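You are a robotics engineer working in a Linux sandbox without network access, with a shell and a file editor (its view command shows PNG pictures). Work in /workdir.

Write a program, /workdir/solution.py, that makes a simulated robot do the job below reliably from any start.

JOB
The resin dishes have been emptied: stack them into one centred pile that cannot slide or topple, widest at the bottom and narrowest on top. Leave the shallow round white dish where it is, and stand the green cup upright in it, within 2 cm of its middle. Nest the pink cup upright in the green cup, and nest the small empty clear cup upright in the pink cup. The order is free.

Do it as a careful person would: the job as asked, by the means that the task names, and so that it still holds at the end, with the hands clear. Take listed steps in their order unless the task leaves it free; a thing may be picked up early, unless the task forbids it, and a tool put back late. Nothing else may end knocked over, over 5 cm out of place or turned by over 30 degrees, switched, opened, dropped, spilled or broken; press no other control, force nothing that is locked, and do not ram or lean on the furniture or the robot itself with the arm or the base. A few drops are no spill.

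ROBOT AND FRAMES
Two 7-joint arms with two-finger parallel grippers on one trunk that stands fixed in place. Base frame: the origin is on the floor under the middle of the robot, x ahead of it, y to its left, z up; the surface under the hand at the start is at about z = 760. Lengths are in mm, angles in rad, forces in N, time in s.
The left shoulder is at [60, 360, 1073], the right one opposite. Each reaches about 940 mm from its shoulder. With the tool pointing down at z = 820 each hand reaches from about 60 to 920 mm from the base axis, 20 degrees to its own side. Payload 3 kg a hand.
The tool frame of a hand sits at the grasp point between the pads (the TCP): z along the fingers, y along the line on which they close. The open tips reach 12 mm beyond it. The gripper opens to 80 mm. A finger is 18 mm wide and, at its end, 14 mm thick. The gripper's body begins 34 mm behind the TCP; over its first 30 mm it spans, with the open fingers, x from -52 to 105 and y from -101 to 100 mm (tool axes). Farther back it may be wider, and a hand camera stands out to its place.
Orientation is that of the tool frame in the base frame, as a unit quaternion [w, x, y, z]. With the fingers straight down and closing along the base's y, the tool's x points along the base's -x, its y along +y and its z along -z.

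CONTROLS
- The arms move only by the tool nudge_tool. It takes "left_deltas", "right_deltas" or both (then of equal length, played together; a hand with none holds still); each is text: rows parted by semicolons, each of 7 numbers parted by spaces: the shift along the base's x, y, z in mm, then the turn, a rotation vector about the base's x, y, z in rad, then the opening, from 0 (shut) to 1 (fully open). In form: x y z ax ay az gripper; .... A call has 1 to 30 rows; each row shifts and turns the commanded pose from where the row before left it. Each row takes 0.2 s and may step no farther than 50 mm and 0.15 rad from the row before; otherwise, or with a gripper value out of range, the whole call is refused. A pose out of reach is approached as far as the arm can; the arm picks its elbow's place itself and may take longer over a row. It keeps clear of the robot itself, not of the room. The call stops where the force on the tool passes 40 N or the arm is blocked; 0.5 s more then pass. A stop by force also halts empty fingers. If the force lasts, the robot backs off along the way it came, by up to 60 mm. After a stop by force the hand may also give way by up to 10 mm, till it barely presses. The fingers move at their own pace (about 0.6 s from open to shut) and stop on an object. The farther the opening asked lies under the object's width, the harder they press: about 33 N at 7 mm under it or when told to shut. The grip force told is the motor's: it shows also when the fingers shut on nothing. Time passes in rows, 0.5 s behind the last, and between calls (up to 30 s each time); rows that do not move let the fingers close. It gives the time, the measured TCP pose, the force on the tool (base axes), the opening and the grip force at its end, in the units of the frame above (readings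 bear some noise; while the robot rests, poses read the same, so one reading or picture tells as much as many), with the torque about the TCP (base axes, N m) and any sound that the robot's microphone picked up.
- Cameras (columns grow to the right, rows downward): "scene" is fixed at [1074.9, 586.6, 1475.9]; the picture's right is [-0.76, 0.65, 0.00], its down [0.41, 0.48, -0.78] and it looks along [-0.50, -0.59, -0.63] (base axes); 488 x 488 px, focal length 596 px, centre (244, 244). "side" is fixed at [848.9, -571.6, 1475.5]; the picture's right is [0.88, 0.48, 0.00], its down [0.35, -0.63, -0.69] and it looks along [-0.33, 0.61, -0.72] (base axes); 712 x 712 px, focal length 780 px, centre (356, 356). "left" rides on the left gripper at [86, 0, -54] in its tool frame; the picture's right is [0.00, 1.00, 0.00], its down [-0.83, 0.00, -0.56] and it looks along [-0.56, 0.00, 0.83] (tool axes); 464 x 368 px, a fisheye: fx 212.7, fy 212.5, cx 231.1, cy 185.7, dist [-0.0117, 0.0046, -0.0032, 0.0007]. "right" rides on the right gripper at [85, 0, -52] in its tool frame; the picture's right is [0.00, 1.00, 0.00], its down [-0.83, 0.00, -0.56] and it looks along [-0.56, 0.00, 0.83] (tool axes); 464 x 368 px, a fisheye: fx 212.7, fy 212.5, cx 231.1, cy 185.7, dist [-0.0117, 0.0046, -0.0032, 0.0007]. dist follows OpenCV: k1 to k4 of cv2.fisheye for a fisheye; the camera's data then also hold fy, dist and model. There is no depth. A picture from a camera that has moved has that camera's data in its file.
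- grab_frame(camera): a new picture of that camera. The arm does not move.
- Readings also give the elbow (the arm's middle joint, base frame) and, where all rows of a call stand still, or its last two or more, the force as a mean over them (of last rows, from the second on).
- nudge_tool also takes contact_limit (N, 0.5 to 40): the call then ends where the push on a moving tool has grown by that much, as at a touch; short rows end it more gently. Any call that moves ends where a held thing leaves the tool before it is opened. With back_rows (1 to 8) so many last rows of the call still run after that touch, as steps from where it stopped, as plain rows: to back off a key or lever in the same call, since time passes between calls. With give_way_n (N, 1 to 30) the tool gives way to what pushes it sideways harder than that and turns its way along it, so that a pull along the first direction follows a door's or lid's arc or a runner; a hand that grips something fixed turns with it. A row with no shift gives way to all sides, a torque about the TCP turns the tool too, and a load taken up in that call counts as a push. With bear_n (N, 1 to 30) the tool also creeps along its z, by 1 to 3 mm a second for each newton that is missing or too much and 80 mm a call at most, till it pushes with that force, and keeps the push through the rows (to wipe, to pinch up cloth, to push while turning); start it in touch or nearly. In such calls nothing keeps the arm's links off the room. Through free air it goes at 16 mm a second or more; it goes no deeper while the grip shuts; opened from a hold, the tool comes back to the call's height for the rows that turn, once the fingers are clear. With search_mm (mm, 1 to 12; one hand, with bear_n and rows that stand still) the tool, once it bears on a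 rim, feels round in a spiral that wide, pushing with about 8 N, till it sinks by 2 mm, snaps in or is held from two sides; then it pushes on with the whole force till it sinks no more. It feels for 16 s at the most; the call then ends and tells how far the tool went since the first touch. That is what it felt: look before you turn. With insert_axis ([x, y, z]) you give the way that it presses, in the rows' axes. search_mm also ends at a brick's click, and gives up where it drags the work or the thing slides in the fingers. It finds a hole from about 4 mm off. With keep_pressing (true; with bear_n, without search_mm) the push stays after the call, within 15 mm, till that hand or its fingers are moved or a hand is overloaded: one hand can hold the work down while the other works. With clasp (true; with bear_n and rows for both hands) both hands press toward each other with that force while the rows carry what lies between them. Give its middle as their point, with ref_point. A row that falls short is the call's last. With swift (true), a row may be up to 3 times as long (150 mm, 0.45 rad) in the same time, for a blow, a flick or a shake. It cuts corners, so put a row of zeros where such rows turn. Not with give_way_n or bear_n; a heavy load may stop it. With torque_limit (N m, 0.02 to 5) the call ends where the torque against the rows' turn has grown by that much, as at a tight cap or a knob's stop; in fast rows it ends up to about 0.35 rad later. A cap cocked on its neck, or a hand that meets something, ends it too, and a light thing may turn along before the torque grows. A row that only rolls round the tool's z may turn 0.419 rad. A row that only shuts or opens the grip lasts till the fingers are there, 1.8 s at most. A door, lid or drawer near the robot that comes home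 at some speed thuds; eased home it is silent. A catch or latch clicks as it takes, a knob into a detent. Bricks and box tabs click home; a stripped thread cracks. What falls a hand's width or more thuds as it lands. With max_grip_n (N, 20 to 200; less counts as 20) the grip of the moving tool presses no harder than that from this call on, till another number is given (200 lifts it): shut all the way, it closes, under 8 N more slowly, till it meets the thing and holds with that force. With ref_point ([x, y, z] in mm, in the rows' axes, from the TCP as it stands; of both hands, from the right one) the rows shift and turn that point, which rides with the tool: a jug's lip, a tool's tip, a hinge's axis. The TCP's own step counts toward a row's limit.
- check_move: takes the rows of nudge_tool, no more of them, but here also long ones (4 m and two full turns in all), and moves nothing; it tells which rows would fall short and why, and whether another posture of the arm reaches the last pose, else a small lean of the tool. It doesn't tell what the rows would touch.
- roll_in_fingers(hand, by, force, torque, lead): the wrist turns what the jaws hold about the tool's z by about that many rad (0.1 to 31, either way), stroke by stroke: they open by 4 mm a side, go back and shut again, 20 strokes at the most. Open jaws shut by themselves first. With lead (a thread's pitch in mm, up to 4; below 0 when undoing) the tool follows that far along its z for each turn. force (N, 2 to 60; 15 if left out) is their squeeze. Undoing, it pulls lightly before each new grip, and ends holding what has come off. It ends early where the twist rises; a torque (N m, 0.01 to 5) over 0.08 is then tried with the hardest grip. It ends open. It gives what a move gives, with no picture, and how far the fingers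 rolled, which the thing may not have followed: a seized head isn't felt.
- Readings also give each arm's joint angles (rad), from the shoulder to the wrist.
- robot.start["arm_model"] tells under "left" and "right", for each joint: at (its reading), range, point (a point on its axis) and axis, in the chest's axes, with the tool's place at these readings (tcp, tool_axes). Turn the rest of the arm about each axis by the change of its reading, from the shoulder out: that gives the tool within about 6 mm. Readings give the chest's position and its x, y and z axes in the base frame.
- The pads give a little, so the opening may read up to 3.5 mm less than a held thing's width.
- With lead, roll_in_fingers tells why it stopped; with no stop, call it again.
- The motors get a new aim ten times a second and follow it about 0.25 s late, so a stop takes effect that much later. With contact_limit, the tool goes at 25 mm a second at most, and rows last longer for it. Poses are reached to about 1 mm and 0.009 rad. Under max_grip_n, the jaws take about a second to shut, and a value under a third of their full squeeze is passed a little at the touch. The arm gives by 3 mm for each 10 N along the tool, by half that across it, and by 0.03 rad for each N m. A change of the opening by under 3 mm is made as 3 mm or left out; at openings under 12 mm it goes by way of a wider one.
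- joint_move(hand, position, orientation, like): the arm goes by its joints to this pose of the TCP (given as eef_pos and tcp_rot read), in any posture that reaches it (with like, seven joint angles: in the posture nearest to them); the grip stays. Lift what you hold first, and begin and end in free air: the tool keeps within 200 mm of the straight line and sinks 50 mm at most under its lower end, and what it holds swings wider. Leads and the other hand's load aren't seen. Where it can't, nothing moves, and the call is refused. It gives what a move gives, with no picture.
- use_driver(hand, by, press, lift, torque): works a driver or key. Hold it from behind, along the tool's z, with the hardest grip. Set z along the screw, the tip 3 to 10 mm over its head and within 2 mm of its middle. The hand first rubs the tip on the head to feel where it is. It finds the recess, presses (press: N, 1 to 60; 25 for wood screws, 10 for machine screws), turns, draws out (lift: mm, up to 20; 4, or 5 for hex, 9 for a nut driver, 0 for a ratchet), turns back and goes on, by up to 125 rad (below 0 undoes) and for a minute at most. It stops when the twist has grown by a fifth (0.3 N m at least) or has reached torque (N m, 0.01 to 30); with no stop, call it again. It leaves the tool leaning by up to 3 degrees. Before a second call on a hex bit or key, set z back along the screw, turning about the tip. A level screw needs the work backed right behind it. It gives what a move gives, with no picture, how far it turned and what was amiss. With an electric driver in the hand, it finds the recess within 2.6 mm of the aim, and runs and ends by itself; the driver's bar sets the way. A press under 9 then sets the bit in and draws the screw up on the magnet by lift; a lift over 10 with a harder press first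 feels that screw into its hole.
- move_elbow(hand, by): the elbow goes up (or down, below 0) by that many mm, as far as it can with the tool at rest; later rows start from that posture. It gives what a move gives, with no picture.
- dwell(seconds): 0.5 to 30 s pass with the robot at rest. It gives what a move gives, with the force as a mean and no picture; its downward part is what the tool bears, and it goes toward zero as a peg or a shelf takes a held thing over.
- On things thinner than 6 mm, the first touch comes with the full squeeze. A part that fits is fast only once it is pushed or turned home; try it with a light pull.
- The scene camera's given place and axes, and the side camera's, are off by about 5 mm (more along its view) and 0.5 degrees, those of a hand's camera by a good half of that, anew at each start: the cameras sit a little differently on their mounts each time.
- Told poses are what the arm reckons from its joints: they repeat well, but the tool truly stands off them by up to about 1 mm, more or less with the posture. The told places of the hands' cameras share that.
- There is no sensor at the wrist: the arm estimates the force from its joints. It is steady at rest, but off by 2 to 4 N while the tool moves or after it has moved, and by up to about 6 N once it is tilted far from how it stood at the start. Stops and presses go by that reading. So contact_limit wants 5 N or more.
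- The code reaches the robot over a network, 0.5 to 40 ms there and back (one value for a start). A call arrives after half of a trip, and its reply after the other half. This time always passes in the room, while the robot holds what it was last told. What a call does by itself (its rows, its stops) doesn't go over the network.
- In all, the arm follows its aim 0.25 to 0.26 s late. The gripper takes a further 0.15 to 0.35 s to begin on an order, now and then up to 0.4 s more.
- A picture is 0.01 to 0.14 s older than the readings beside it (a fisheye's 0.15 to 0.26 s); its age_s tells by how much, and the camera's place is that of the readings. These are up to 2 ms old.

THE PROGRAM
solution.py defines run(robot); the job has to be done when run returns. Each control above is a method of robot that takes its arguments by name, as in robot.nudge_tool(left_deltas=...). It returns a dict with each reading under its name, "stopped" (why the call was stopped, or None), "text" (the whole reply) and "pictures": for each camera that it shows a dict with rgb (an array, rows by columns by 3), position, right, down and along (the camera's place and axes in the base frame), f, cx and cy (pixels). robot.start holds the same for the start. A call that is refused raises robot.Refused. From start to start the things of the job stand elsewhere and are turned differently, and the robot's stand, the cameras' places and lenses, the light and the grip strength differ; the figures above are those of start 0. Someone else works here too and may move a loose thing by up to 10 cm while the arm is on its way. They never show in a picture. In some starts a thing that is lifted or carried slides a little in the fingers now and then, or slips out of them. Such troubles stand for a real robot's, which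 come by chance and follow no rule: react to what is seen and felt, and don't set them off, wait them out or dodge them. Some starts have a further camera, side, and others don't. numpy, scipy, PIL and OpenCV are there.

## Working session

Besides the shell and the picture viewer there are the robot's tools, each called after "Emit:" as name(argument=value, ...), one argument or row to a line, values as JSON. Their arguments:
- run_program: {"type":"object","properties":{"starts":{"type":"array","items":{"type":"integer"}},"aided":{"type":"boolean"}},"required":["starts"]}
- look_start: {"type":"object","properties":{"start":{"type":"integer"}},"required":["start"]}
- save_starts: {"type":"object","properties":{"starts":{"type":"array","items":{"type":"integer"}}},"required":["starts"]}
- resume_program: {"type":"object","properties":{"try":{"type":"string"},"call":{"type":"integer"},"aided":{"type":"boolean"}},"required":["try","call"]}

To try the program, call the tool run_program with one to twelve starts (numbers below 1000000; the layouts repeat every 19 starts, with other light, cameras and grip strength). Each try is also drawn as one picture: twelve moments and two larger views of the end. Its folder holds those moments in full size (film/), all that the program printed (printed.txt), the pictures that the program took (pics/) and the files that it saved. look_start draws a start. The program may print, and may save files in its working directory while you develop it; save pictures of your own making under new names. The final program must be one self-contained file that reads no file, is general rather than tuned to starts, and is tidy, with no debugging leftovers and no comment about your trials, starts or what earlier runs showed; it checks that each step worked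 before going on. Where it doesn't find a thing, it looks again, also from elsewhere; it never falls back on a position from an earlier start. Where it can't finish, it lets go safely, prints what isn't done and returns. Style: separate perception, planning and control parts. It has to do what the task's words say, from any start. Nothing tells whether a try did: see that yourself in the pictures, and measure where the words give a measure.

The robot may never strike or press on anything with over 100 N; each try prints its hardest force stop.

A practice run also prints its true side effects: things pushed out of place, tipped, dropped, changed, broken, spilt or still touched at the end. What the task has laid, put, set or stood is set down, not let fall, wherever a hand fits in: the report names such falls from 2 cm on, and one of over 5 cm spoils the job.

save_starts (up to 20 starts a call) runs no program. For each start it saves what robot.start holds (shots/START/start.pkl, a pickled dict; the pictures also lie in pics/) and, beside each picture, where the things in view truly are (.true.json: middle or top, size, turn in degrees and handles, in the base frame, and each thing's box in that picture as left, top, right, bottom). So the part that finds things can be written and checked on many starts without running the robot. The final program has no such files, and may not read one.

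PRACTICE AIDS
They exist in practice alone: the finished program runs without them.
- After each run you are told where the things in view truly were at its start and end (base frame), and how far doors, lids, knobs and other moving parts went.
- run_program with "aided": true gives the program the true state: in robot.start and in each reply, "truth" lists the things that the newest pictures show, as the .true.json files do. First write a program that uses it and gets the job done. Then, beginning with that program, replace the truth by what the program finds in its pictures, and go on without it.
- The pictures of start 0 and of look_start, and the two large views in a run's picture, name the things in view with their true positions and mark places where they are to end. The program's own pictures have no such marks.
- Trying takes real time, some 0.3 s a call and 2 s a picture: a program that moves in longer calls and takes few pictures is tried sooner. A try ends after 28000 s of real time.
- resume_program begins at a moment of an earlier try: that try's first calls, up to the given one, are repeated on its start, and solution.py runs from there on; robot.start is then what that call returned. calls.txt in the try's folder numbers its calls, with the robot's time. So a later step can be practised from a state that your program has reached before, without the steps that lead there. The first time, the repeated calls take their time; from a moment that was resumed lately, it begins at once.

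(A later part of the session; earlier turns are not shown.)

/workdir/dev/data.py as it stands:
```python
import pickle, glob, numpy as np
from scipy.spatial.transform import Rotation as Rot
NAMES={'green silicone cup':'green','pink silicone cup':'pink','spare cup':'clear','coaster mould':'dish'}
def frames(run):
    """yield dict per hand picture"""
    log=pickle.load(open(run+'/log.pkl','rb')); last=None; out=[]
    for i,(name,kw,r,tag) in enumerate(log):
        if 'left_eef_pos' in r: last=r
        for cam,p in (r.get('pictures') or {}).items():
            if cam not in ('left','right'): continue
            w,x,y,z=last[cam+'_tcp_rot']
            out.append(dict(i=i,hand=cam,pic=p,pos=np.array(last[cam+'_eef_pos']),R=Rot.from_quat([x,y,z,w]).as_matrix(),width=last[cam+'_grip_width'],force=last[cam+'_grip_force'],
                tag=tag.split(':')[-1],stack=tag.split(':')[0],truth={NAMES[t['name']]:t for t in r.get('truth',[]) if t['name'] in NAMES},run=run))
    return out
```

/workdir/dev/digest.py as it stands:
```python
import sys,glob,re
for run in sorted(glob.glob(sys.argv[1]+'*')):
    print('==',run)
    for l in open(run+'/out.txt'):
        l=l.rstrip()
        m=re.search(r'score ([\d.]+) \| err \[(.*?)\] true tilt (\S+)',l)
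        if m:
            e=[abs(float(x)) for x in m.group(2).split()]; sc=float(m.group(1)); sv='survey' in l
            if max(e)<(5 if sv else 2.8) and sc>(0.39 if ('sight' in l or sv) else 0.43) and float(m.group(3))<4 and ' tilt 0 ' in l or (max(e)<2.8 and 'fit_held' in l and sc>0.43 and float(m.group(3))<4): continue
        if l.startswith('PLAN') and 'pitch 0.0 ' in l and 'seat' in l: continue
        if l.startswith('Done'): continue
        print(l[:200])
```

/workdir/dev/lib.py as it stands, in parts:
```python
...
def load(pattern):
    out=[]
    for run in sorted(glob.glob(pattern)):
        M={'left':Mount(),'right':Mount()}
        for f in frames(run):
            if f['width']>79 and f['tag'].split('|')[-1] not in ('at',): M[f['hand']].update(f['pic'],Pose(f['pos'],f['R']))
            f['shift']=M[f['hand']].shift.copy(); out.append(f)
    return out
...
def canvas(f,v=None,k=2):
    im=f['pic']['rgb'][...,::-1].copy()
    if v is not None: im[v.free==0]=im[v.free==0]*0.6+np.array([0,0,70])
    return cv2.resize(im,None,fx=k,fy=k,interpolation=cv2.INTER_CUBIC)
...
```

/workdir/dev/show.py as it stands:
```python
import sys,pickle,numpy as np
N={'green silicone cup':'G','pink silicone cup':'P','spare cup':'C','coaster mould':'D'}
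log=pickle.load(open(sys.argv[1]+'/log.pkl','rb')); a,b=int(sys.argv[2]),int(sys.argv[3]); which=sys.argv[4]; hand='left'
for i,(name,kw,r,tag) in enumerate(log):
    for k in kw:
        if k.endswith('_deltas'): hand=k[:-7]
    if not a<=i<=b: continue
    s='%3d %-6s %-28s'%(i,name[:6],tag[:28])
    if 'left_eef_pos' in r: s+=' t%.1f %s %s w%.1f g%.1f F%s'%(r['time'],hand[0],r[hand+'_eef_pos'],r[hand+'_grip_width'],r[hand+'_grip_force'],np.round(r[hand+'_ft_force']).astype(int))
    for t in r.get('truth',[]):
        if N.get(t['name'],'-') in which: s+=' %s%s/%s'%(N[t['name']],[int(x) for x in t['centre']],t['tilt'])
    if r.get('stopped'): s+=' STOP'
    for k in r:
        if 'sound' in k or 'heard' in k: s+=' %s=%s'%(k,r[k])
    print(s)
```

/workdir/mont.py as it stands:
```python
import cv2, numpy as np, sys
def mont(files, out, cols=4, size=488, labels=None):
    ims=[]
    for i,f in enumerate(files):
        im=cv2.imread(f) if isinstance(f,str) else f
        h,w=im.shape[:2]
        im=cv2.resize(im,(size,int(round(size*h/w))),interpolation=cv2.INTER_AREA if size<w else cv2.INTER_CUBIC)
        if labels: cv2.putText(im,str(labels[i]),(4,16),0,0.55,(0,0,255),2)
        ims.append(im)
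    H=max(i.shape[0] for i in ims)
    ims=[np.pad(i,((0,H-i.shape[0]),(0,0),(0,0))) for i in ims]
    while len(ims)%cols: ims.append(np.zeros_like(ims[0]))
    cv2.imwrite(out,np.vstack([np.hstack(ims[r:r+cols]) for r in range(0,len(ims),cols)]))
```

Emit:
run_program(
  starts=[0,1,4,6,8,11,14],
  aided=true,
)

```text
start 0: the program ran to its end; ended at 234 s after 152 calls; force stops 0; side effects: none; picture: runs/014_start0/film.png
truly, at the start (base frame, mm): green silicone cup middle [759.0, -212.0, 788.0], turned -10.0 degrees; coaster mould middle [588.0, -186.0, 768.0], turned 0.0 degrees; pink silicone cup middle [764.0, 95.0, 788.0], turned -70.0 degrees; spare cup middle [663.0, 376.0, 793.0], turned 154.0 degrees; charm mould right edge middle [895.0, -143.0, 762.0], turned to -0.0 degrees (shut 0.0, open 80.0); kitchen scale tare button middle [809.0, 365.0, 779.0], slid to -0.0 (shut 0.0, open 2.0); block mould middle [930.0, -235.0, 773.0], turned -86.0 degrees; resin l letter middle [869.0, 76.0, 766.0], turned -90.0 degrees; charm mould middle [895.0, -80.0, 764.0], turned -90.0 degrees; white resin blank middle [923.0, -118.0, 765.0], turned -90.0 degrees; art brush middle [795.0, -540.0, 765.0], turned -88.0 degrees
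truly, at the end (base frame, mm): green silicone cup middle [589.0, -186.0, 792.0], turned 0.0 degrees; coaster mould middle [588.0, -186.0, 768.0], turned 0.0 degrees; pink silicone cup middle [589.0, -186.0, 816.0], turned -99.0 degrees; spare cup middle [589.0, -186.0, 828.0], turned -131.0 degrees; silver key clip middle [605.0, -661.0, 762.0], turned -90.0 degrees; brass key clip middle [595.0, -706.0, 762.0], turned -90.0 degrees; stir stick middle [634.0, 682.0, 761.0], turned -94.0 degrees; stir stick middle [666.0, 690.0, 761.0], turned -89.0 degrees; timer dial middle [565.0, 790.0, 808.0], turned to 0.0 degrees (shut 0.0, open 355.0); stir stick middle [698.0, 682.0, 761.0], turned -92.0 degrees; kitchen timer middle [565.0, 790.0, 777.0], turned -90.0 degrees; art brush middle [795.0, -540.0, 765.0], turned -88.0 degrees; oval flag charm middle [732.0, -791.0, 912.0], turned -90.0 degrees; stir stick middle [730.0, 690.0, 761.0], turned -87.0 degrees; sanding block middle [750.0, -685.0, 775.0], turned 0.0 degrees; kitchen scale tare button middle [809.0, 365.0, 779.0], slid to -0.0 (shut 0.0, open 2.0)
truly, parts that move: charm mould right edge turns from 0 (shut) to 80 (open) degrees: -0 at the start, -0 to -0 on the way, -0 at the end; kitchen scale tare button slides from 0 (shut) to 2 (open) mm: -0 at the start, -0 to -0 on the way, -0 at the end; letter mould left edge turns from 0 (shut) to 80 (open) degrees: 0 at the start, 0 to 0 on the way, 0 at the end; letter mould right edge turns from 0 (shut) to 80 (open) degrees: 0 at the start, 0 to 0 on the way, 0 at the end; charm mould left edge turns from 0 (shut) to 80 (open) degrees: 0 at the start, 0 to 0 on the way, 0 at the end; timer dial turns from 0 (shut) to 355 (open) degrees: 0 at the start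, 0 to 0 on the way, 0 at the end
Setback: the cup slipped out of the fingers.
Done: the green, pink and clear cups are nested in the white dish.

start 1: the program ran to its end; ended at 180 s after 135 calls; force stops 0; side effects: none; picture: runs/014_start1/film.png
truly, at the start (base frame, mm): green silicone cup middle [694.0, -395.0, 788.0], turned 63.0 degrees; coaster mould middle [560.0, -175.0, 768.0], turned 91.0 degrees; pink silicone cup middle [528.0, 31.0, 788.0], turned -144.0 degrees; spare cup middle [556.0, 335.0, 793.0], turned 135.0 degrees; resin l letter middle [819.0, 27.0, 766.0], turned -90.0 degrees; letter mould middle [845.0, 100.0, 765.0], turned -90.0 degrees; letter mould left edge middle [843.0, 166.0, 765.0], turned to 0.0 degrees (shut 0.0, open 80.0); kitchen scale tare button middle [759.0, 315.0, 779.0], slid to -0.0 (shut 0.0, open 2.0); letter mould right edge middle [844.0, 32.0, 765.0], turned to 0.0 degrees (shut 0.0, open 80.0); art brush middle [745.0, -590.0, 765.0], turned -88.0 degrees; charm mould left edge middle [845.0, -68.0, 762.0], turned to 0.0 degrees (shut 0.0, open 80.0)
truly, at the end (base frame, mm): green silicone cup middle [562.0, -176.0, 792.0], turned 83.0 degrees; coaster mould middle [560.0, -175.0, 768.0], turned 91.0 degrees; pink silicone cup middle [562.0, -176.0, 817.0], turned -165.0 degrees; spare cup middle [563.0, -176.0, 829.0], turned -146.0 degrees; stir stick middle [584.0, 632.0, 761.0], turned -94.0 degrees; stir stick middle [616.0, 640.0, 761.0], turned -89.0 degrees; timer dial middle [515.0, 740.0, 808.0], turned to 0.0 degrees (shut 0.0, open 355.0); stir stick middle [648.0, 632.0, 761.0], turned -92.0 degrees; silver key clip middle [555.0, -711.0, 762.0],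 turned -90.0 degrees; kitchen timer middle [515.0, 740.0, 777.0], turned -90.0 degrees; stir stick middle [680.0, 640.0, 761.0], turned -87.0 degrees; brass key clip middle [545.0, -756.0, 762.0], turned -90.0 degrees; art brush middle [745.0, -590.0, 765.0], turned -88.0 degrees; kitchen scale tare button middle [759.0, 315.0, 779.0], slid to -0.0 (shut 0.0, open 2.0); sanding block middle [700.0, -735.0, 775.0], turned 0.0 degrees; oval flag charm middle [682.0, -841.0, 912.0], turned -90.0 degrees
truly, parts that move: letter mould left edge turns from 0 (shut) to 80 (open) degrees: 0 at the start, 0 to 0 on the way, 0 at the end; kitchen scale tare button slides from 0 (shut) to 2 (open) mm: -0 at the start, -0 to -0 on the way, -0 at the end; letter mould right edge turns from 0 (shut) to 80 (open) degrees: 0 at the start, 0 to 0 on the way, 0 at the end; charm mould left edge turns from 0 (shut) to 80 (open) degrees: 0 at the start, 0 to 0 on the way, 0 at the end; charm mould right edge turns from 0 (shut) to 80 (open) degrees: -0 at the start, -0 to -0 on the way, -0 at the end; timer dial turns from 0 (shut) to 355 (open) degrees: 0 at the start, 0 to 0 on the way, 0 at the end
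Setback: the cup slipped out of the fingers.
Done: the green, pink and clear cups are nested in the white dish.

start 4: the program ran to its end; ended at 300 s after 221 calls; force stops 0; side effects: none; picture: runs/014_start4/film.png
truly, at the start (base frame, mm): green silicone cup middle [570.0, -95.0, 788.0], turned -86.0 degrees; coaster mould middle [631.0, -240.0, 768.0], turned 74.0 degrees; pink silicone cup middle [593.0, 281.0, 788.0], turned -174.0 degrees; spare cup middle [545.0, 111.0, 793.0], turned -115.0 degrees
truly, at the end (base frame, mm): green silicone cup middle [632.0, -242.0, 792.0], turned -105.0 degrees; coaster mould middle [631.0, -240.0, 768.0], turned 74.0 degrees; pink silicone cup middle [632.0, -242.0, 816.0], turned -153.0 degrees; spare cup middle [632.0, -242.0, 828.0], turned -22.0 degrees; silver key clip middle [605.0, -661.0, 762.0], turned -90.0 degrees; brass key clip middle [595.0, -706.0, 762.0], turned -90.0 degrees; art brush middle [795.0, -540.0, 765.0], turned -88.0 degrees; oval flag charm middle [732.0, -791.0, 912.0], turned -90.0 degrees; sanding block middle [750.0, -685.0, 775.0], turned 0.0 degrees; key ring middle [591.0, -795.0, 766.0], turned -91.0 degrees; key ring middle [619.0, -801.0, 766.0], turned -90.0 degrees; key ring middle [564.0, -824.0, 766.0], turned 35.0 degrees; key ring middle [592.0, -824.0, 766.0], turned -65.0 degrees
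truly, parts that move: letter mould left edge turns from 0 (shut) to 80 (open) degrees: 0 at the start, 0 to 0 on the way, 0 at the end; letter mould right edge turns from 0 (shut) to 80 (open) degrees: 0 at the start, 0 to 0 on the way, 0 at the end; charm mould left edge turns from 0 (shut) to 80 (open) degrees: 0 at the start, 0 to 0 on the way, 0 at the end; kitchen scale tare button slides from 0 (shut) to 2 (open) mm: -0 at the start, -0 to -0 on the way, -0 at the end; charm mould right edge turns from 0 (shut) to 80 (open) degrees: -0 at the start, -0 to -0 on the way, -0 at the end; timer dial turns from 0 (shut) to 355 (open) degrees: 0 at the start, 0 to 0 on the way, 0 at the end
Setback: the cup slipped out of the fingers.
Done: the green, pink and clear cups are nested in the white dish.

start 6: the program ran to its end; ended at 146 s after 112 calls; force stops 0; side effects: none; picture: runs/014_start6/film.png
truly, at the start (base frame, mm): green silicone cup middle [593.0, -255.0, 788.0], turned -105.0 degrees; coaster mould middle [615.0, -101.0, 768.0], turned -76.0 degrees; pink silicone cup middle [803.0, -15.0, 788.0], turned 17.0 degrees; spare cup middle [601.0, 262.0, 793.0], turned 73.0 degrees
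truly, at the end (base frame, mm): green silicone cup middle [614.0, -103.0, 792.0], turned -86.0 degrees; coaster mould middle [615.0, -101.0, 768.0], turned -76.0 degrees; pink silicone cup middle [613.0, -102.0, 816.0], turned 17.0 degrees; spare cup middle [614.0, -102.0, 828.0], turned 37.0 degrees; silver key clip middle [655.0, -611.0, 762.0], turned -90.0 degrees; brass key clip middle [645.0, -656.0, 762.0], turned -90.0 degrees; key ring middle [642.0, -774.0, 766.0], turned -65.0 degrees; sanding block middle [800.0, -635.0, 775.0], turned 0.0 degrees; fittings tray middle [645.0, -790.0, 768.0], turned -90.0 degrees; key ring middle [641.0, -803.0, 766.0], turned -40.0 degrees; art brush middle [845.0, -490.0, 765.0], turned -88.0 degrees
truly, parts that move: letter mould left edge turns from 0 (shut) to 80 (open) degrees: 0 at the start, 0 to 0 on the way, 0 at the end; letter mould right edge turns from 0 (shut) to 80 (open) degrees: 0 at the start, 0 to 0 on the way, 0 at the end; charm mould left edge turns from 0 (shut) to 80 (open) degrees: 0 at the start, 0 to 0 on the way, 0 at the end; kitchen scale tare button slides from 0 (shut) to 2 (open) mm: -0 at the start, -0 to -0 on the way, -0 at the end; charm mould right edge turns from 0 (shut) to 80 (open) degrees: -0 at the start, -0 to -0 on the way, -0 at the end; timer dial turns from 0 (shut) to 355 (open) degrees: 0 at the start, 0 to 0 on the way, 0 at the end
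Setback: the cup slipped out of the fingers.
Done: the green, pink and clear cups are nested in the white dish.

start 8: the program ran to its end; ended at 179 s after 138 calls; force stops 0; side effects: none; picture: runs/014_start8/film.png
truly, at the start (base frame, mm): green silicone cup middle [594.0, -442.0, 788.0], turned 53.0 degrees; coaster mould middle [717.0, -66.0, 768.0], turned 174.0 degrees; pink silicone cup middle [591.0, 56.0, 788.0], turned 137.0 degrees; spare cup middle [653.0, 185.0, 793.0], turned -29.0 degrees; resin l letter middle [819.0, 77.0, 766.0], turned -90.0 degrees; letter mould middle [845.0, 150.0, 765.0], turned -90.0 degrees; letter mould right edge middle [844.0, 82.0, 765.0], turned to 0.0 degrees (shut 0.0, open 80.0); letter mould left edge middle [843.0, 216.0, 765.0], turned to 0.0 degrees (shut 0.0, open 80.0); kitchen scale tare button middle [759.0, 365.0, 779.0], slid to -0.0 (shut 0.0, open 2.0); charm mould left edge middle [845.0, -18.0, 762.0], turned to 0.0 degrees (shut 0.0, open 80.0); round flag charm middle [872.0, -38.0, 765.0], turned -90.0 degrees; charm mould middle [845.0, -80.0, 764.0], turned -90.0 degrees; white resin blank middle [873.0, -118.0, 765.0], turned -90.0 degrees; charm mould right edge middle [845.0, -143.0, 762.0], turned to -0.0 degrees (shut 0.0, open 80.0)
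truly, at the end (base frame, mm): green silicone cup middle [718.0, -67.0, 792.0], turned 83.0 degrees; coaster mould middle [717.0, -66.0, 768.0], turned 174.0 degrees; pink silicone cup middle [718.0, -67.0, 817.0], turned 118.0 degrees; spare cup middle [719.0, -67.0, 829.0], turned 19.0 degrees; silver key clip middle [555.0, -661.0, 762.0], turned -90.0 degrees; brass key clip middle [545.0, -706.0, 762.0], turned -90.0 degrees; stir stick middle [648.0, 682.0, 761.0], turned -92.0 degrees; art brush middle [745.0, -540.0, 765.0], turned -88.0 degrees; oval flag charm middle [682.0, -791.0, 912.0], turned -90.0 degrees; kitchen scale tare button middle [759.0, 365.0, 779.0], slid to -0.0 (shut 0.0, open 2.0); sanding block middle [700.0, -685.0, 775.0], turned 0.0 degrees; stir stick middle [680.0, 690.0, 761.0], turned -87.0 degrees; key ring middle [514.0, -795.0, 766.0], turned 10.0 degrees; key ring middle [542.0, -795.0, 766.0], turned -91.0 degrees; key ring middle [569.0, -801.0, 766.0], turned -90.0 degrees; rough glitter coaster middle [818.0, -505.0, 764.0], turned -90.0 degrees
truly, parts that move: letter mould right edge turns from 0 (shut) to 80 (open) degrees: 0 at the start, 0 to 0 on the way, 0 at the end; letter mould left edge turns from 0 (shut) to 80 (open) degrees: 0 at the start, 0 to 0 on the way, 0 at the end; kitchen scale tare button slides from 0 (shut) to 2 (open) mm: -0 at the start, -0 to -0 on the way, -0 at the end; charm mould left edge turns from 0 (shut) to 80 (open) degrees: 0 at the start, 0 to 0 on the way, 0 at the end; charm mould right edge turns from 0 (shut) to 80 (open) degrees: -0 at the start, -0 to -0 on the way, -0 at the end; silver key clip gate turns from 0 (shut) to 30 (open) degrees: -0 at the start, -0 to -0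 on the way, -0 at the end; brass key clip gate turns from 0 (shut) to 30 (open) degrees: -0 at the start, -0 to -0 on the way, -0 at the end
Setback: the cup slipped out of the fingers.
Done: the green, pink and clear cups are nested in the white dish.

start 11: the program ran to its end; ended at 186 s after 140 calls; force stops 0; side effects: none; picture: runs/014_start11/film.png
truly, at the start (base frame, mm): green silicone cup middle [615.0, -226.0, 788.0], turned -107.0 degrees; coaster mould middle [611.0, -74.0, 768.0], turned -65.0 degrees; pink silicone cup middle [822.0, -29.0, 788.0], turned 109.0 degrees; spare cup middle [748.0, 312.0, 793.0], turned 135.0 degrees; charm mould right edge middle [945.0, -143.0, 762.0], turned to -0.0 degrees (shut 0.0, open 80.0); block mould middle [980.0, -235.0, 773.0], turned -86.0 degrees; art brush middle [845.0, -540.0, 765.0], turned -88.0 degrees
truly, at the end (base frame, mm): green silicone cup middle [612.0, -73.0, 792.0], turned -87.0 degrees; coaster mould middle [611.0, -74.0, 768.0], turned -65.0 degrees; pink silicone cup middle [612.0, -74.0, 816.0], turned 41.0 degrees; spare cup middle [612.0, -73.0, 828.0], turned 97.0 degrees; silver key clip middle [655.0, -661.0, 762.0], turned -90.0 degrees; brass key clip middle [645.0, -706.0, 762.0], turned -90.0 degrees; stir stick middle [684.0, 682.0, 761.0], turned -94.0 degrees; timer dial middle [615.0, 790.0, 808.0], turned to 0.0 degrees (shut 0.0, open 355.0); stir stick middle [716.0, 690.0, 761.0], turned -89.0 degrees; kitchen timer middle [615.0, 790.0, 777.0], turned -90.0 degrees; stir stick middle [748.0, 682.0, 761.0], turned -92.0 degrees; key ring middle [614.0, -824.0, 766.0], turned 35.0 degrees
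truly, parts that move: charm mould right edge turns from 0 (shut) to 80 (open) degrees: -0 at the start, -0 to -0 on the way, -0 at the end; kitchen scale tare button slides from 0 (shut) to 2 (open) mm: -0 at the start, -0 to -0 on the way, -0 at the end; letter mould left edge turns from 0 (shut) to 80 (open) degrees: 0 at the start, 0 to 0 on the way, 0 at the end; letter mould right edge turns from 0 (shut) to 80 (open) degrees: 0 at the start, 0 to 0 on the way, 0 at the end; charm mould left edge turns from 0 (shut) to 80 (open) degrees: 0 at the start, 0 to 0 on the way, 0 at the end; timer dial turns from 0 (shut) to 355 (open) degrees: 0 at the start, 0 to 0 on the way, 0 at the end
Setback: the cup slipped out of the fingers.
Done: the green, pink and clear cups are nested in the white dish.

start 14: the program ran to its end; ended at 192 s after 141 calls; force stops 0; side effects: none; picture: runs/014_start14/film.png
truly, at the start (base frame, mm): green silicone cup middle [726.0, -310.0, 788.0], turned -65.0 degrees; coaster mould middle [577.0, -79.0, 768.0], turned -173.0 degrees; pink silicone cup middle [758.0, 28.0, 788.0], turned -35.0 degrees; spare cup middle [582.0, 240.0, 793.0], turned -35.0 degrees; kitchen scale tare button middle [809.0, 315.0, 779.0], slid to -0.0 (shut 0.0, open 2.0); resin l letter middle [869.0, 26.0, 766.0], turned -90.0 degrees
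truly, at the end (base frame, mm): green silicone cup middle [578.0, -80.0, 792.0], turned -36.0 degrees; coaster mould middle [577.0, -79.0, 768.0], turned -173.0 degrees; pink silicone cup middle [578.0, -80.0, 816.0], turned 162.0 degrees; spare cup middle [577.0, -80.0, 828.0], turned -66.0 degrees; stir stick middle [634.0, 632.0, 761.0], turned -94.0 degrees; timer dial middle [565.0, 740.0, 808.0], turned to 0.0 degrees (shut 0.0, open 355.0); stir stick middle [666.0, 640.0, 761.0], turned -89.0 degrees; kitchen timer middle [565.0, 740.0, 777.0], turned -90.0 degrees; silver key clip middle [605.0, -711.0, 762.0], turned -90.0 degrees; stir stick middle [698.0, 632.0, 761.0], turned -92.0 degrees; brass key clip middle [595.0, -756.0, 762.0], turned -90.0 degrees; art brush middle [795.0, -590.0, 765.0], turned -88.0 degrees; kitchen scale tare button middle [809.0, 315.0, 779.0], slid to -0.0 (shut 0.0, open 2.0); sanding block middle [750.0, -735.0, 775.0], turned 0.0 degrees
truly, parts that move: kitchen scale tare button slides from 0 (shut) to 2 (open) mm: -0 at the start, -0 to -0 on the way, -0 at the end; letter mould left edge turns from 0 (shut) to 80 (open) degrees: 0 at the start, 0 to 0 on the way, 0 at the end; letter mould right edge turns from 0 (shut) to 80 (open) degrees: 0 at the start, 0 to 0 on the way, 0 at the end; charm mould right edge turns from 0 (shut) to 80 (open) degrees: -0 at the start, -0 to -0 on the way, -0 at the end; charm mould left edge turns from 0 (shut) to 80 (open) degrees: 0 at the start, 0 to 0 on the way, 0 at the end; timer dial turns from 0 (shut) to 355 (open) degrees: 0 at the start, 0 to 0 on the way, 0 at the end
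Setback: the cup slipped out of the fingers.
Done: the green, pink and clear cups are nested in the white dish.
```

```bash
cd /workdir && python3 dev/digest.py runs/014_ | grep -v "^END" | cut -c1-165
```

```text
== runs/014_start0
INJECT drop clear cup 32 mm before the goal
  #36 t41.6 locate update white dish [ 589.4 -186.   768.5] tilt 0 score 0.38 | err [ 1.4 -0.   0.5] true tilt 0 (0.4s)
  #63 t81.2 locate update white dish [ 589.3 -186.2  768.5] tilt 0 score 0.37 | err [ 1.3 -0.2  0.5] true tilt 0 (0.4s)
Setback: the cup slipped out of the fingers.
  #87 t113.7 locate update clear cup NONE | err [595.0, -94.0, 791.0] true tilt 83 (14.8s)
  #91 t134.0 locate survey clear cup [596.3 -94.1 789.3] tilt 83 score 0.46 | err [ 1.3 -0.1 -1.7] true tilt 83 (10.6s)
  #96 t150.5 locate update clear cup [596.8 -93.  789.3] tilt 83 score 0.50 | err [ 1.8  1.  -1.7] true tilt 83 (1.3s)
PLAN clear cup left pitch -1.05 yaws -1.57 0.70 (array([600.,   0.]), 0.0) effort 15.4 (3.7s)
  #100 t162.6 refit confirm clear cup [596.7 -93.8 791.7] tilt 81 score 0.43 | err [1.7 0.2 0.7] true tilt 83 (0.0s)
  #102 t164.2 refit confirm clear cup [596.  -93.4 792. ] tilt 81 score 0.42 | err [1.  0.6 1. ] true tilt 83 (0.1s)
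  #106 t169.4 fit_held pick clear cup [596.  -92.9 792.1] tilt 81 score 0.45 | err [1.  1.1 1.1] true tilt 83 (0.1s)
  #112 t176.1 fit_held check_grip clear cup [594.9 -95.3 882.2] tilt 83 score 0.39 | err [-0.1 -2.3  1.2] true tilt 83 (0.1s)
  #151 t230.7 locate update white dish [ 589.5 -186.3  768.5] tilt 0 score 0.37 | err [ 1.5 -0.3  0.5] true tilt 0 (0.4s)
== runs/014_start1
INJECT drop clear cup 49 mm before the goal
  #35 t44.0 locate update white dish [ 560.5 -175.   768.5] tilt 0 score 0.37 | err [ 0.5 -0.   0.5] true tilt 0 (0.3s)
  #60 t71.8 locate update white dish [ 561.2 -174.7  768.5] tilt 0 score 0.37 | err [1.2 0.3 0.5] true tilt 0 (0.4s)
Setback: the cup slipped out of the fingers.
  #82 t101.6 locate update clear cup [570.  -84.1 789.3] tilt 83 score 0.50 | err [ 0.  -1.1 -1.7] true tilt 83 (1.3s)
PLAN clear cup left pitch -1.05 yaws -1.75 0.87 (array([640.,   0.]), 0.0) effort 15.7 (2.7s)
  #85 t108.8 refit confirm clear cup [570.2 -84.1 789.3] tilt 81 score 0.43 | err [ 0.2 -1.1 -1.7] true tilt 83 (0.0s)
  #87 t110.5 refit confirm clear cup [570.2 -83.7 789.3] tilt 80 score 0.39 | err [ 0.2 -0.7 -1.7] true tilt 83 (0.1s)
  #90 t114.8 fit_held pick clear cup [571.9 -80.  791.8] tilt 81 score 0.41 | err [1.9 3.  0.8] true tilt 83 (0.2s)
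  #96 t121.8 fit_held check_grip clear cup [569.9 -83.6 886.2] tilt 81 score 0.37 | err [ 0.9 -0.6  0.2] true tilt 83 (0.1s)
  #99 t130.6 fit_held check_grip clear cup [639.7   1.9 820.1] tilt 2 score 0.41 | err [-0.3  0.9  0.1] true tilt 4 (0.2s)
  #134 t177.2 locate update white dish [ 561.2 -176.1  768.5] tilt 0 score 0.37 | err [ 1.2 -1.1  0.5] true tilt 0 (0.3s)
== runs/014_start11
INJECT drop pink cup 67 mm before the goal
  #26 t32.1 fit_standing sight_support white dish [612.3 -74.1 768.5] tilt 0 score 0.39 | err [ 1.3 -0.1  0.5] true tilt 0 (0.1s)
  #35 t41.6 locate update white dish [612.1 -74.1 768.5] tilt 0 score 0.35 | err [ 1.1 -0.1  0.5] true tilt 0 (0.3s)
PLAN pink cup right pitch 0.3 yaws 0.35 0.35 seat effort 8.1 (0.0s)
Setback: the cup slipped out of the fingers.
  #58 t67.7 locate update pink cup [ 698.7 -167.   792.7] tilt 82 score 0.61 | err [ 1.7 -1.  -0.3] true tilt 81 (1.3s)
  check right hand would fall short: row 12, 13, 14 (row 12: the arm is stretched; short by 3.0 mm and 0.192 rad; another posture of the arm reaches the last pose)
PLAN pink cup right pitch -0.87 yaws -3.14 -1.05 (array([ 720., -200.]), 0.0) effort 20.8 (4.1s)
  #63 t79.7 refit confirm pink cup [ 697.4 -164.7  792.8] tilt 81 score 0.65 | err [ 0.4  1.3 -0.2] true tilt 81 (0.0s)
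  #65 t81.6 refit confirm pink cup [ 698.5 -165.8  794.1] tilt 81 score 0.63 | err [1.5 0.2 1.1] true tilt 81 (0.1s)
  #69 t87.0 fit_held pick pink cup [ 698.9 -167.3  792.6] tilt 79 score 0.47 | err [ 1.9 -0.3 -0.4] true tilt 81 (0.2s)
  #75 t92.9 fit_held check_grip pink cup [ 698.8 -165.   820.7] tilt 81 score 0.43 | err [ 2.8 -1.   0.7] true tilt 81 (0.2s)
  #78 t103.9 fit_held check_grip pink cup [ 719.  -200.2  814.4] tilt 0 score 0.47 | err [2.  1.8 2.4] true tilt 5 (0.1s)
  #112 t144.7 locate update white dish [612.3 -74.  768.5] tilt 0 score 0.35 | err [1.3 0.  0.5] true tilt 0 (0.4s)
  #118 t152.9 refit confirm clear cup [745.2 312.4 792.5] tilt 0 score 0.54 | err [-2.8  0.4 -0.5] true tilt 0 (0.1s)
  #122 t157.1 fit_held pick clear cup [744.9 312.9 792.7] tilt 1 score 0.51 | err [-3.1  0.9 -0.3] true tilt 0 (0.1s)
  #139 t181.2 locate update white dish [609.8 -73.4 768.5] tilt 0 score 0.35 | err [-1.2  0.6  0.5] true tilt 0 (0.3s)
== runs/014_start14
INJECT drop pink cup 36 mm before the goal
  #35 t43.6 locate update white dish [577.  -80.2 768.5] tilt 0 score 0.37 | err [-0.  -1.2  0.5] true tilt 0 (0.3s)
Setback: the cup slipped out of the fingers.
  #59 t73.1 locate update pink cup [661.2 -71.1 792.7] tilt 82 score 0.52 | err [ 1.2 -0.1 -0.3] true tilt 81 (1.4s)
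PLAN pink cup right pitch -1.05 yaws -2.62 -0.35 (array([ 600., -240.]), 0.0) effort 18.1 (4.1s)
  #64 t90.6 refit confirm pink cup [659.2 -70.5 792.7] tilt 81 score 0.63 | err [-0.8  0.5 -0.3] true tilt 81 (0.0s)
  #66 t92.2 refit confirm pink cup [659.8 -70.5 792.8] tilt 81 score 0.60 | err [-0.2  0.5 -0.2] true tilt 81 (0.1s)
  #70 t97.4 fit_held pick pink cup [662.  -69.6 793.7] tilt 81 score 0.47 | err [2.  1.4 0.7] true tilt 81 (0.1s)
  #76 t103.7 fit_held check_grip pink cup [661.5 -68.6 861.5] tilt 76 score 0.43 | err [ 2.5  1.4 -0.5] true tilt 81 (0.1s)
  #79 t114.7 fit_held check_grip pink cup [ 600.2 -238.4  815.1] tilt 1 score 0.44 | err [-0.8  1.6  2.1] true tilt 6 (0.2s)
  #113 t153.1 locate update white dish [577.  -81.1 768.5] tilt 0 score 0.38 | err [ 0.  -2.1  0.5] true tilt 0 (0.4s)
  #131 t177.7 fit_held check_grip clear cup [578.6 -79.5 886.3] tilt 0 score 0.43 | err [-1.4 -0.5 -0.7] true tilt 3 (0.1s)
  #140 t188.2 locate update white dish [578.1 -79.6 768.5] tilt 0 score 0.37 | err [ 1.1 -0.6  0.5] true tilt 0 (0.3s)
== runs/014_start4
INJECT drop clear cup 44 mm before the goal
  #36 t42.0 locate update white dish [ 631.1 -240.7  768.5] tilt 0 score 0.36 | err [ 0.1 -0.7  0.5] true tilt 0 (0.3s)
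PLAN pink cup left pitch 0.42 yaws -0.17 -0.87 seat effort 7.9 (0.0s)
  #54 t67.7 STOP follow<go<carry<aim: stopped in row 4 (left hand): the held thing left the tool; the commanded pose is now the measured one
Setback: the cup slipped out of the fingers.
  #61 t75.3 locate update pink cup [683.6 -73.2 792.7] tilt 82 score 0.60 | err [ 0.6 -0.2 -0.3] true tilt 81 (1.3s)
  check left hand would fall short: row 2, 3, 4 (row 2: the arm is stretched; short by 5.0 mm and 0.14 rad; another posture of the arm reaches the last pose)
PLAN pink cup right pitch -1.4 yaws 1.05 0.00 (array([720., -80.]), 1.4) effort 17.5 (8.5s)
  #66 t92.3 refit confirm pink cup [683.6 -73.7 792.7] tilt 81 score 0.64 | err [ 0.6 -0.7 -0.3] true tilt 81 (0.0s)
  #68 t93.9 refit confirm pink cup [683.4 -73.6 793.4] tilt 81 score 0.63 | err [ 0.4 -0.6  0.4] true tilt 81 (0.1s)
  #72 t99.0 fit_held pick pink cup [682.6 -74.4 794.1] tilt 81 score 0.55 | err [-0.4 -1.4  1.1] true tilt 81 (0.1s)
  #78 t104.9 fit_held check_grip pink cup [681.9 -75.5 823.1] tilt 84 score 0.53 | err [-1.1 -3.5  3.1] true tilt 81 (0.1s)
  #80 t108.5 fit_held check_grip pink cup [716.9 -78.4 820.9] tilt 81 score 0.54 | err [-4.1  0.6  3.9] true tilt 78 (0.1s)
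  #89 t119.4 locate update pink cup [724.2 -84.7 792.7] tilt 82 score 0.63 | err [ 0.2 -0.7 -0.3] true tilt 82 (1.4s)
PLAN pink cup right pitch -1.05 yaws 0.00 2.09 (array([720., -80.]), 0.0) effort 15.5 (5.3s)
  #92 t128.2 refit confirm pink cup [723.7 -83.2 792.7] tilt 82 score 0.65 | err [-0.3  0.8 -0.3] true tilt 82 (0.0s)
  #94 t129.9 refit confirm pink cup [722.9 -84.  793.2] tilt 81 score 0.62 | err [-1.1  0.   0.2] true tilt 82 (0.1s)
  #98 t135.1 fit_held pick pink cup [721.7 -84.1 792.6] tilt 81 score 0.52 | err [-2.3 -0.1 -0.4] true tilt 82 (0.1s)
  #105 t141.7 fit_held check_grip pink cup [722.4 -83.9 818.8] tilt 79 score 0.48 | err [-1.6  0.1 -1.2] true tilt 82 (0.1s)
  #108 t149.4 fit_held check_grip pink cup [720.9 -80.3 820.1] tilt 1 score 0.50 | err [ 1.9 -1.3  3.1] true tilt 3 (0.1s)
  #145 t192.4 locate update white dish [ 631.6 -239.8  768.5] tilt 0 score 0.36 | err [0.6 0.2 0.5] true tilt 0 (0.3s)
Setback: the cup slipped out of the fingers.
  #167 t218.8 locate update clear cup [ 615.5 -151.   789.3] tilt 83 score 0.47 | err [ 0.5  1.  -1.7] true tilt 83 (1.3s)
PLAN clear cup left pitch -1.05 yaws -1.40 0.87 (array([640., -40.]), 0.0) effort 15.4 (3.5s)
  #171 t230.3 refit confirm clear cup [ 615.4 -151.6  793.1] tilt 82 score 0.43 | err [0.4 0.4 2.1] true tilt 83 (0.1s)
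  #173 t232.0 refit confirm clear cup [ 615.4 -151.6  793.1] tilt 82 score 0.41 | err [0.4 0.4 2.1] true tilt 83 (0.1s)
  #176 t236.3 fit_held pick clear cup [ 615.1 -151.4  789.6] tilt 83 score 0.45 | err [ 0.1  0.6 -1.4] true tilt 83 (0.2s)
  #182 t242.8 fit_held check_grip clear cup [ 615.2 -153.2  881.4] tilt 83 score 0.41 | err [ 0.2 -1.2 -0.6] true tilt 83 (0.1s)
  #220 t297.1 locate update white dish [ 631.4 -240.3  768.5] tilt 0 score 0.36 | err [ 0.4 -0.3  0.5] true tilt 0 (0.3s)
== runs/014_start6
INJECT drop green cup 26 mm before the goal
Setback: the cup slipped out of the fingers.
  #31 t39.8 locate update green cup [ 614.7 -110.5  791.5] tilt 0 score 0.52 | err [ 2.7  3.5 -2.5] true tilt 5 (0.3s)
  #35 t47.1 refit confirm green cup [ 612.4 -113.3  791.5] tilt 0 score 0.51 | err [ 0.4  0.7 -2.5] true tilt 5 (0.0s)
  #37 t48.9 refit confirm green cup [ 612.7 -112.5  791.5] tilt 0 score 0.43 | err [ 0.7  1.5 -2.5] true tilt 5 (0.0s)
  #41 t53.1 fit_held pick green cup [ 611.6 -114.2  794.3] tilt 2 score 0.37 | err [-0.4 -0.2  0.3] true tilt 5 (0.1s)
  #47 t59.9 fit_held check_grip green cup [ 612.4 -114.4  818. ] tilt 2 score 0.39 | err [ 0.4 -0.4  0. ] true tilt 5 (0.1s)
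  #49 t61.4 fit_held check_grip green cup [ 615.1 -101.4  815.8] tilt 1 score 0.40 | err [ 0.1 -0.4  0.8] true tilt 5 (0.1s)
  #49 t61.4 fit_standing sight_support white dish [ 615.1 -101.6  768.5] tilt 0 score 0.38 | err [ 0.1 -0.6  0.5] true tilt 0 (0.1s)
  #58 t70.9 locate update white dish [ 613.6 -101.2  768.5] tilt 0 score 0.36 | err [-1.4 -0.2  0.5] true tilt 0 (0.3s)
PLAN pink cup right pitch 0.3 yaws 0.35 0.35 seat effort 7.5 (0.0s)
  #85 t106.6 locate update white dish [ 615.9 -101.2  768.5] tilt 0 score 0.37 | err [ 0.9 -0.2  0.5] true tilt 0 (0.3s)
  #111 t141.0 locate update clear cup [ 614.9 -101.9  826.5] tilt 0 score 0.41 | err [ 0.9  0.1 -1.5] true tilt 2 (0.3s)
  #111 t141.0 locate update white dish [ 614.2 -101.4  768.5] tilt 0 score 0.37 | err [-0.8 -0.4  0.5] true tilt 0 (0.4s)
== runs/014_start8
INJECT drop clear cup 51 mm before the goal
  #35 t46.3 locate update white dish [718.4 -66.7 768.5] tilt 0 score 0.35 | err [ 1.4 -0.7  0.5] true tilt 0 (0.4s)
  #61 t74.6 locate update white dish [718.2 -66.3 768.5] tilt 0 score 0.35 | err [ 1.2 -0.3  0.5] true tilt 0 (0.4s)
PLAN clear cup left pitch 0.17 yaws -0.35 -0.52 seat effort 6.5 (0.0s)
  #67 t84.3 refit confirm clear cup [650.1 184.6 792.5] tilt 0 score 0.49 | err [-2.9 -0.4 -0.5] true tilt 0 (0.1s)
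  #71 t88.2 fit_held pick clear cup [650.2 185.2 792.7] tilt 0 score 0.54 | err [-2.8  0.2 -0.3] true tilt 0 (0.1s)
Setback: the cup slipped out of the fingers.
  #84 t103.8 locate update clear cup [697.1  30.6 789.3] tilt 83 score 0.51 | err [-0.9 -1.4 -1.7] true tilt 83 (1.3s)
PLAN clear cup left pitch -1.05 yaws -1.40 -0.35 (array([560., 200.]), 0.0) effort 15.5 (2.5s)
  #87 t110.5 refit confirm clear cup [697.1  31.4 789.3] tilt 81 score 0.43 | err [-0.9 -0.6 -1.7] true tilt 83 (0.0s)
  #89 t112.2 refit confirm clear cup [697.   33.5 792.1] tilt 81 score 0.47 | err [-1.   1.5  1.1] true tilt 83 (0.1s)
  #93 t117.3 fit_held pick clear cup [696.9  34.5 790.5] tilt 82 score 0.47 | err [-1.1  2.5 -0.5] true tilt 83 (0.1s)
  #99 t123.1 fit_held check_grip clear cup [696.5  31.5 816.1] tilt 84 score 0.42 | err [-0.5 -0.5 -1.9] true tilt 83 (0.2s)
  #137 t174.9 locate update clear cup [720.1 -64.9 826.5] tilt 0 score 0.41 | err [ 1.1  2.1 -2.5] true tilt 1 (0.3s)
  #137 t174.9 locate update white dish [718.1 -65.5 768.5] tilt 0 score 0.35 | err [1.1 0.5 0.5] true tilt 0 (0.3s)
```

View /workdir/runs/014_start4/film.png

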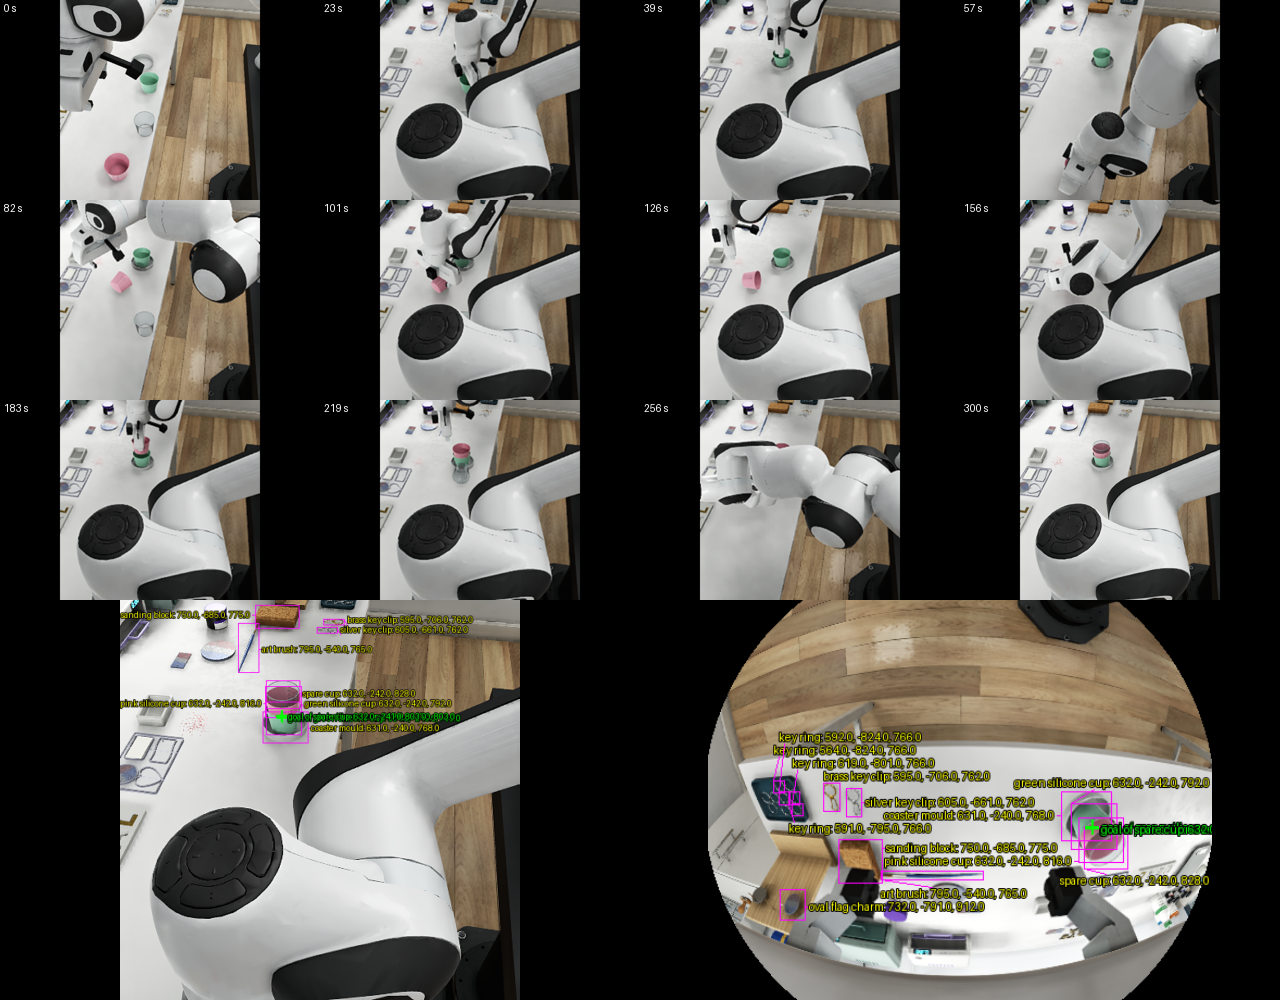

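```bash
cd /workdir && python3 dev/show.py runs/014_start4 43 57 P | cut -c1-150; cat > dev/v1.py <<'E'
from lib import *
ims=[]
for spec in sys.argv[1:]:
    run,calls=spec.split(':'); calls=[int(c) for c in calls.split(',')]
    for f in load('/workdir/runs/'+run):
        if f['i'] in calls:
            im=canvas(f,k=1); cv2.putText(im,'%s #%d'%(run,f['i']),(5,15),0,0.5,(0,255,255),1); ims.append(im)
n=min(4,len(ims)); ims+= [np.zeros_like(ims[0])]*(-len(ims)%n)
cv2.imwrite('/tmp/m.png',np.vstack([np.hstack(ims[i:i+n]) for i in range(0,len(ims),n)]))
E
cd dev; python3 v1.py 014_start0:85,87 014_start4:46,47,48,52,53
```

```text
 43 nudge_ follow<go<settle<lower<pick< t50.0 l [593.2, 280.8, 844.3] w80.1 g0.1 F[-1  0  0] P[593, 281, 788]/0
 44 nudge_ follow<go<settle<lower<pick< t50.9 l [594.1, 280.9, 844.5] w80.1 g0.1 F[-2  0  0] P[593, 281, 788]/0
 45 nudge_ follow<lower<pick<transfer<a t53.0 l [593.7, 281.1, 808.2] w80.1 g0.1 F[-1 -1 -1] P[593, 281, 788]/0
 46 grab_f look<pick<transfer<advance<w P[593, 281, 788]/0
 47 nudge_ set_fingers<take_hold<pick<t t54.5 l [594.0, 281.2, 808.4] w63.9 g9.5 F[0 0 0] P[593, 281, 788]/0
 48 dwell  take_hold<pick<transfer<adva t55.5 l [594.0, 281.4, 808.1] w60.9 g8.5 F[0 0 1] P[593, 281, 788]/0
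 49 dwell  take_hold<pick<transfer<adva t56.6 l [594.0, 281.4, 808.1] w60.9 g7.4 F[0 0 1] P[593, 281, 788]/0
 50 dwell  take_hold<pick<transfer<adva t57.6 l [594.0, 281.4, 808.1] w60.9 g8.4 F[0 0 1] P[593, 281, 788]/0
 51 nudge_ follow<go<transfer<advance<w t58.7 l [593.5, 280.8, 835.7] w60.5 g7.7 F[ 0  0 -4] P[592, 281, 815]/0
 52 grab_f look<transfer<advance<work<r P[592, 281, 815]/0
 53 nudge_ follow<go<carry<aim<transfer t66.3 l [708.6, -24.8, 836.3] w60.5 g7.7 F[ 0  1 -2] P[708, -25, 816]/2
 54 nudge_ follow<go<carry<aim<transfer t67.7 l [687.6, -86.0, 835.9] w58.5 g0.0 F[-2 -1 -1] P[681, -72, 793]/81 STOP
 55 dwell  follow<go<carry<aim<transfer t69.2 l [687.8, -85.6, 835.9] w58.5 g0.0 F[-2  0 -1] P[683, -73, 793]/81
 56 nudge_ set_fingers<let_go<transfer< t70.5 l [687.8, -85.6, 835.9] w80.1 g0.0 F[-2 -1 -1] P[683, -73, 793]/81
 57 nudge_ follow<let_go<transfer<advan t71.8 l [687.3, -85.3, 875.7] w80.1 g0.0 F[-1  1 -2] P[683, -73, 793]/81
```

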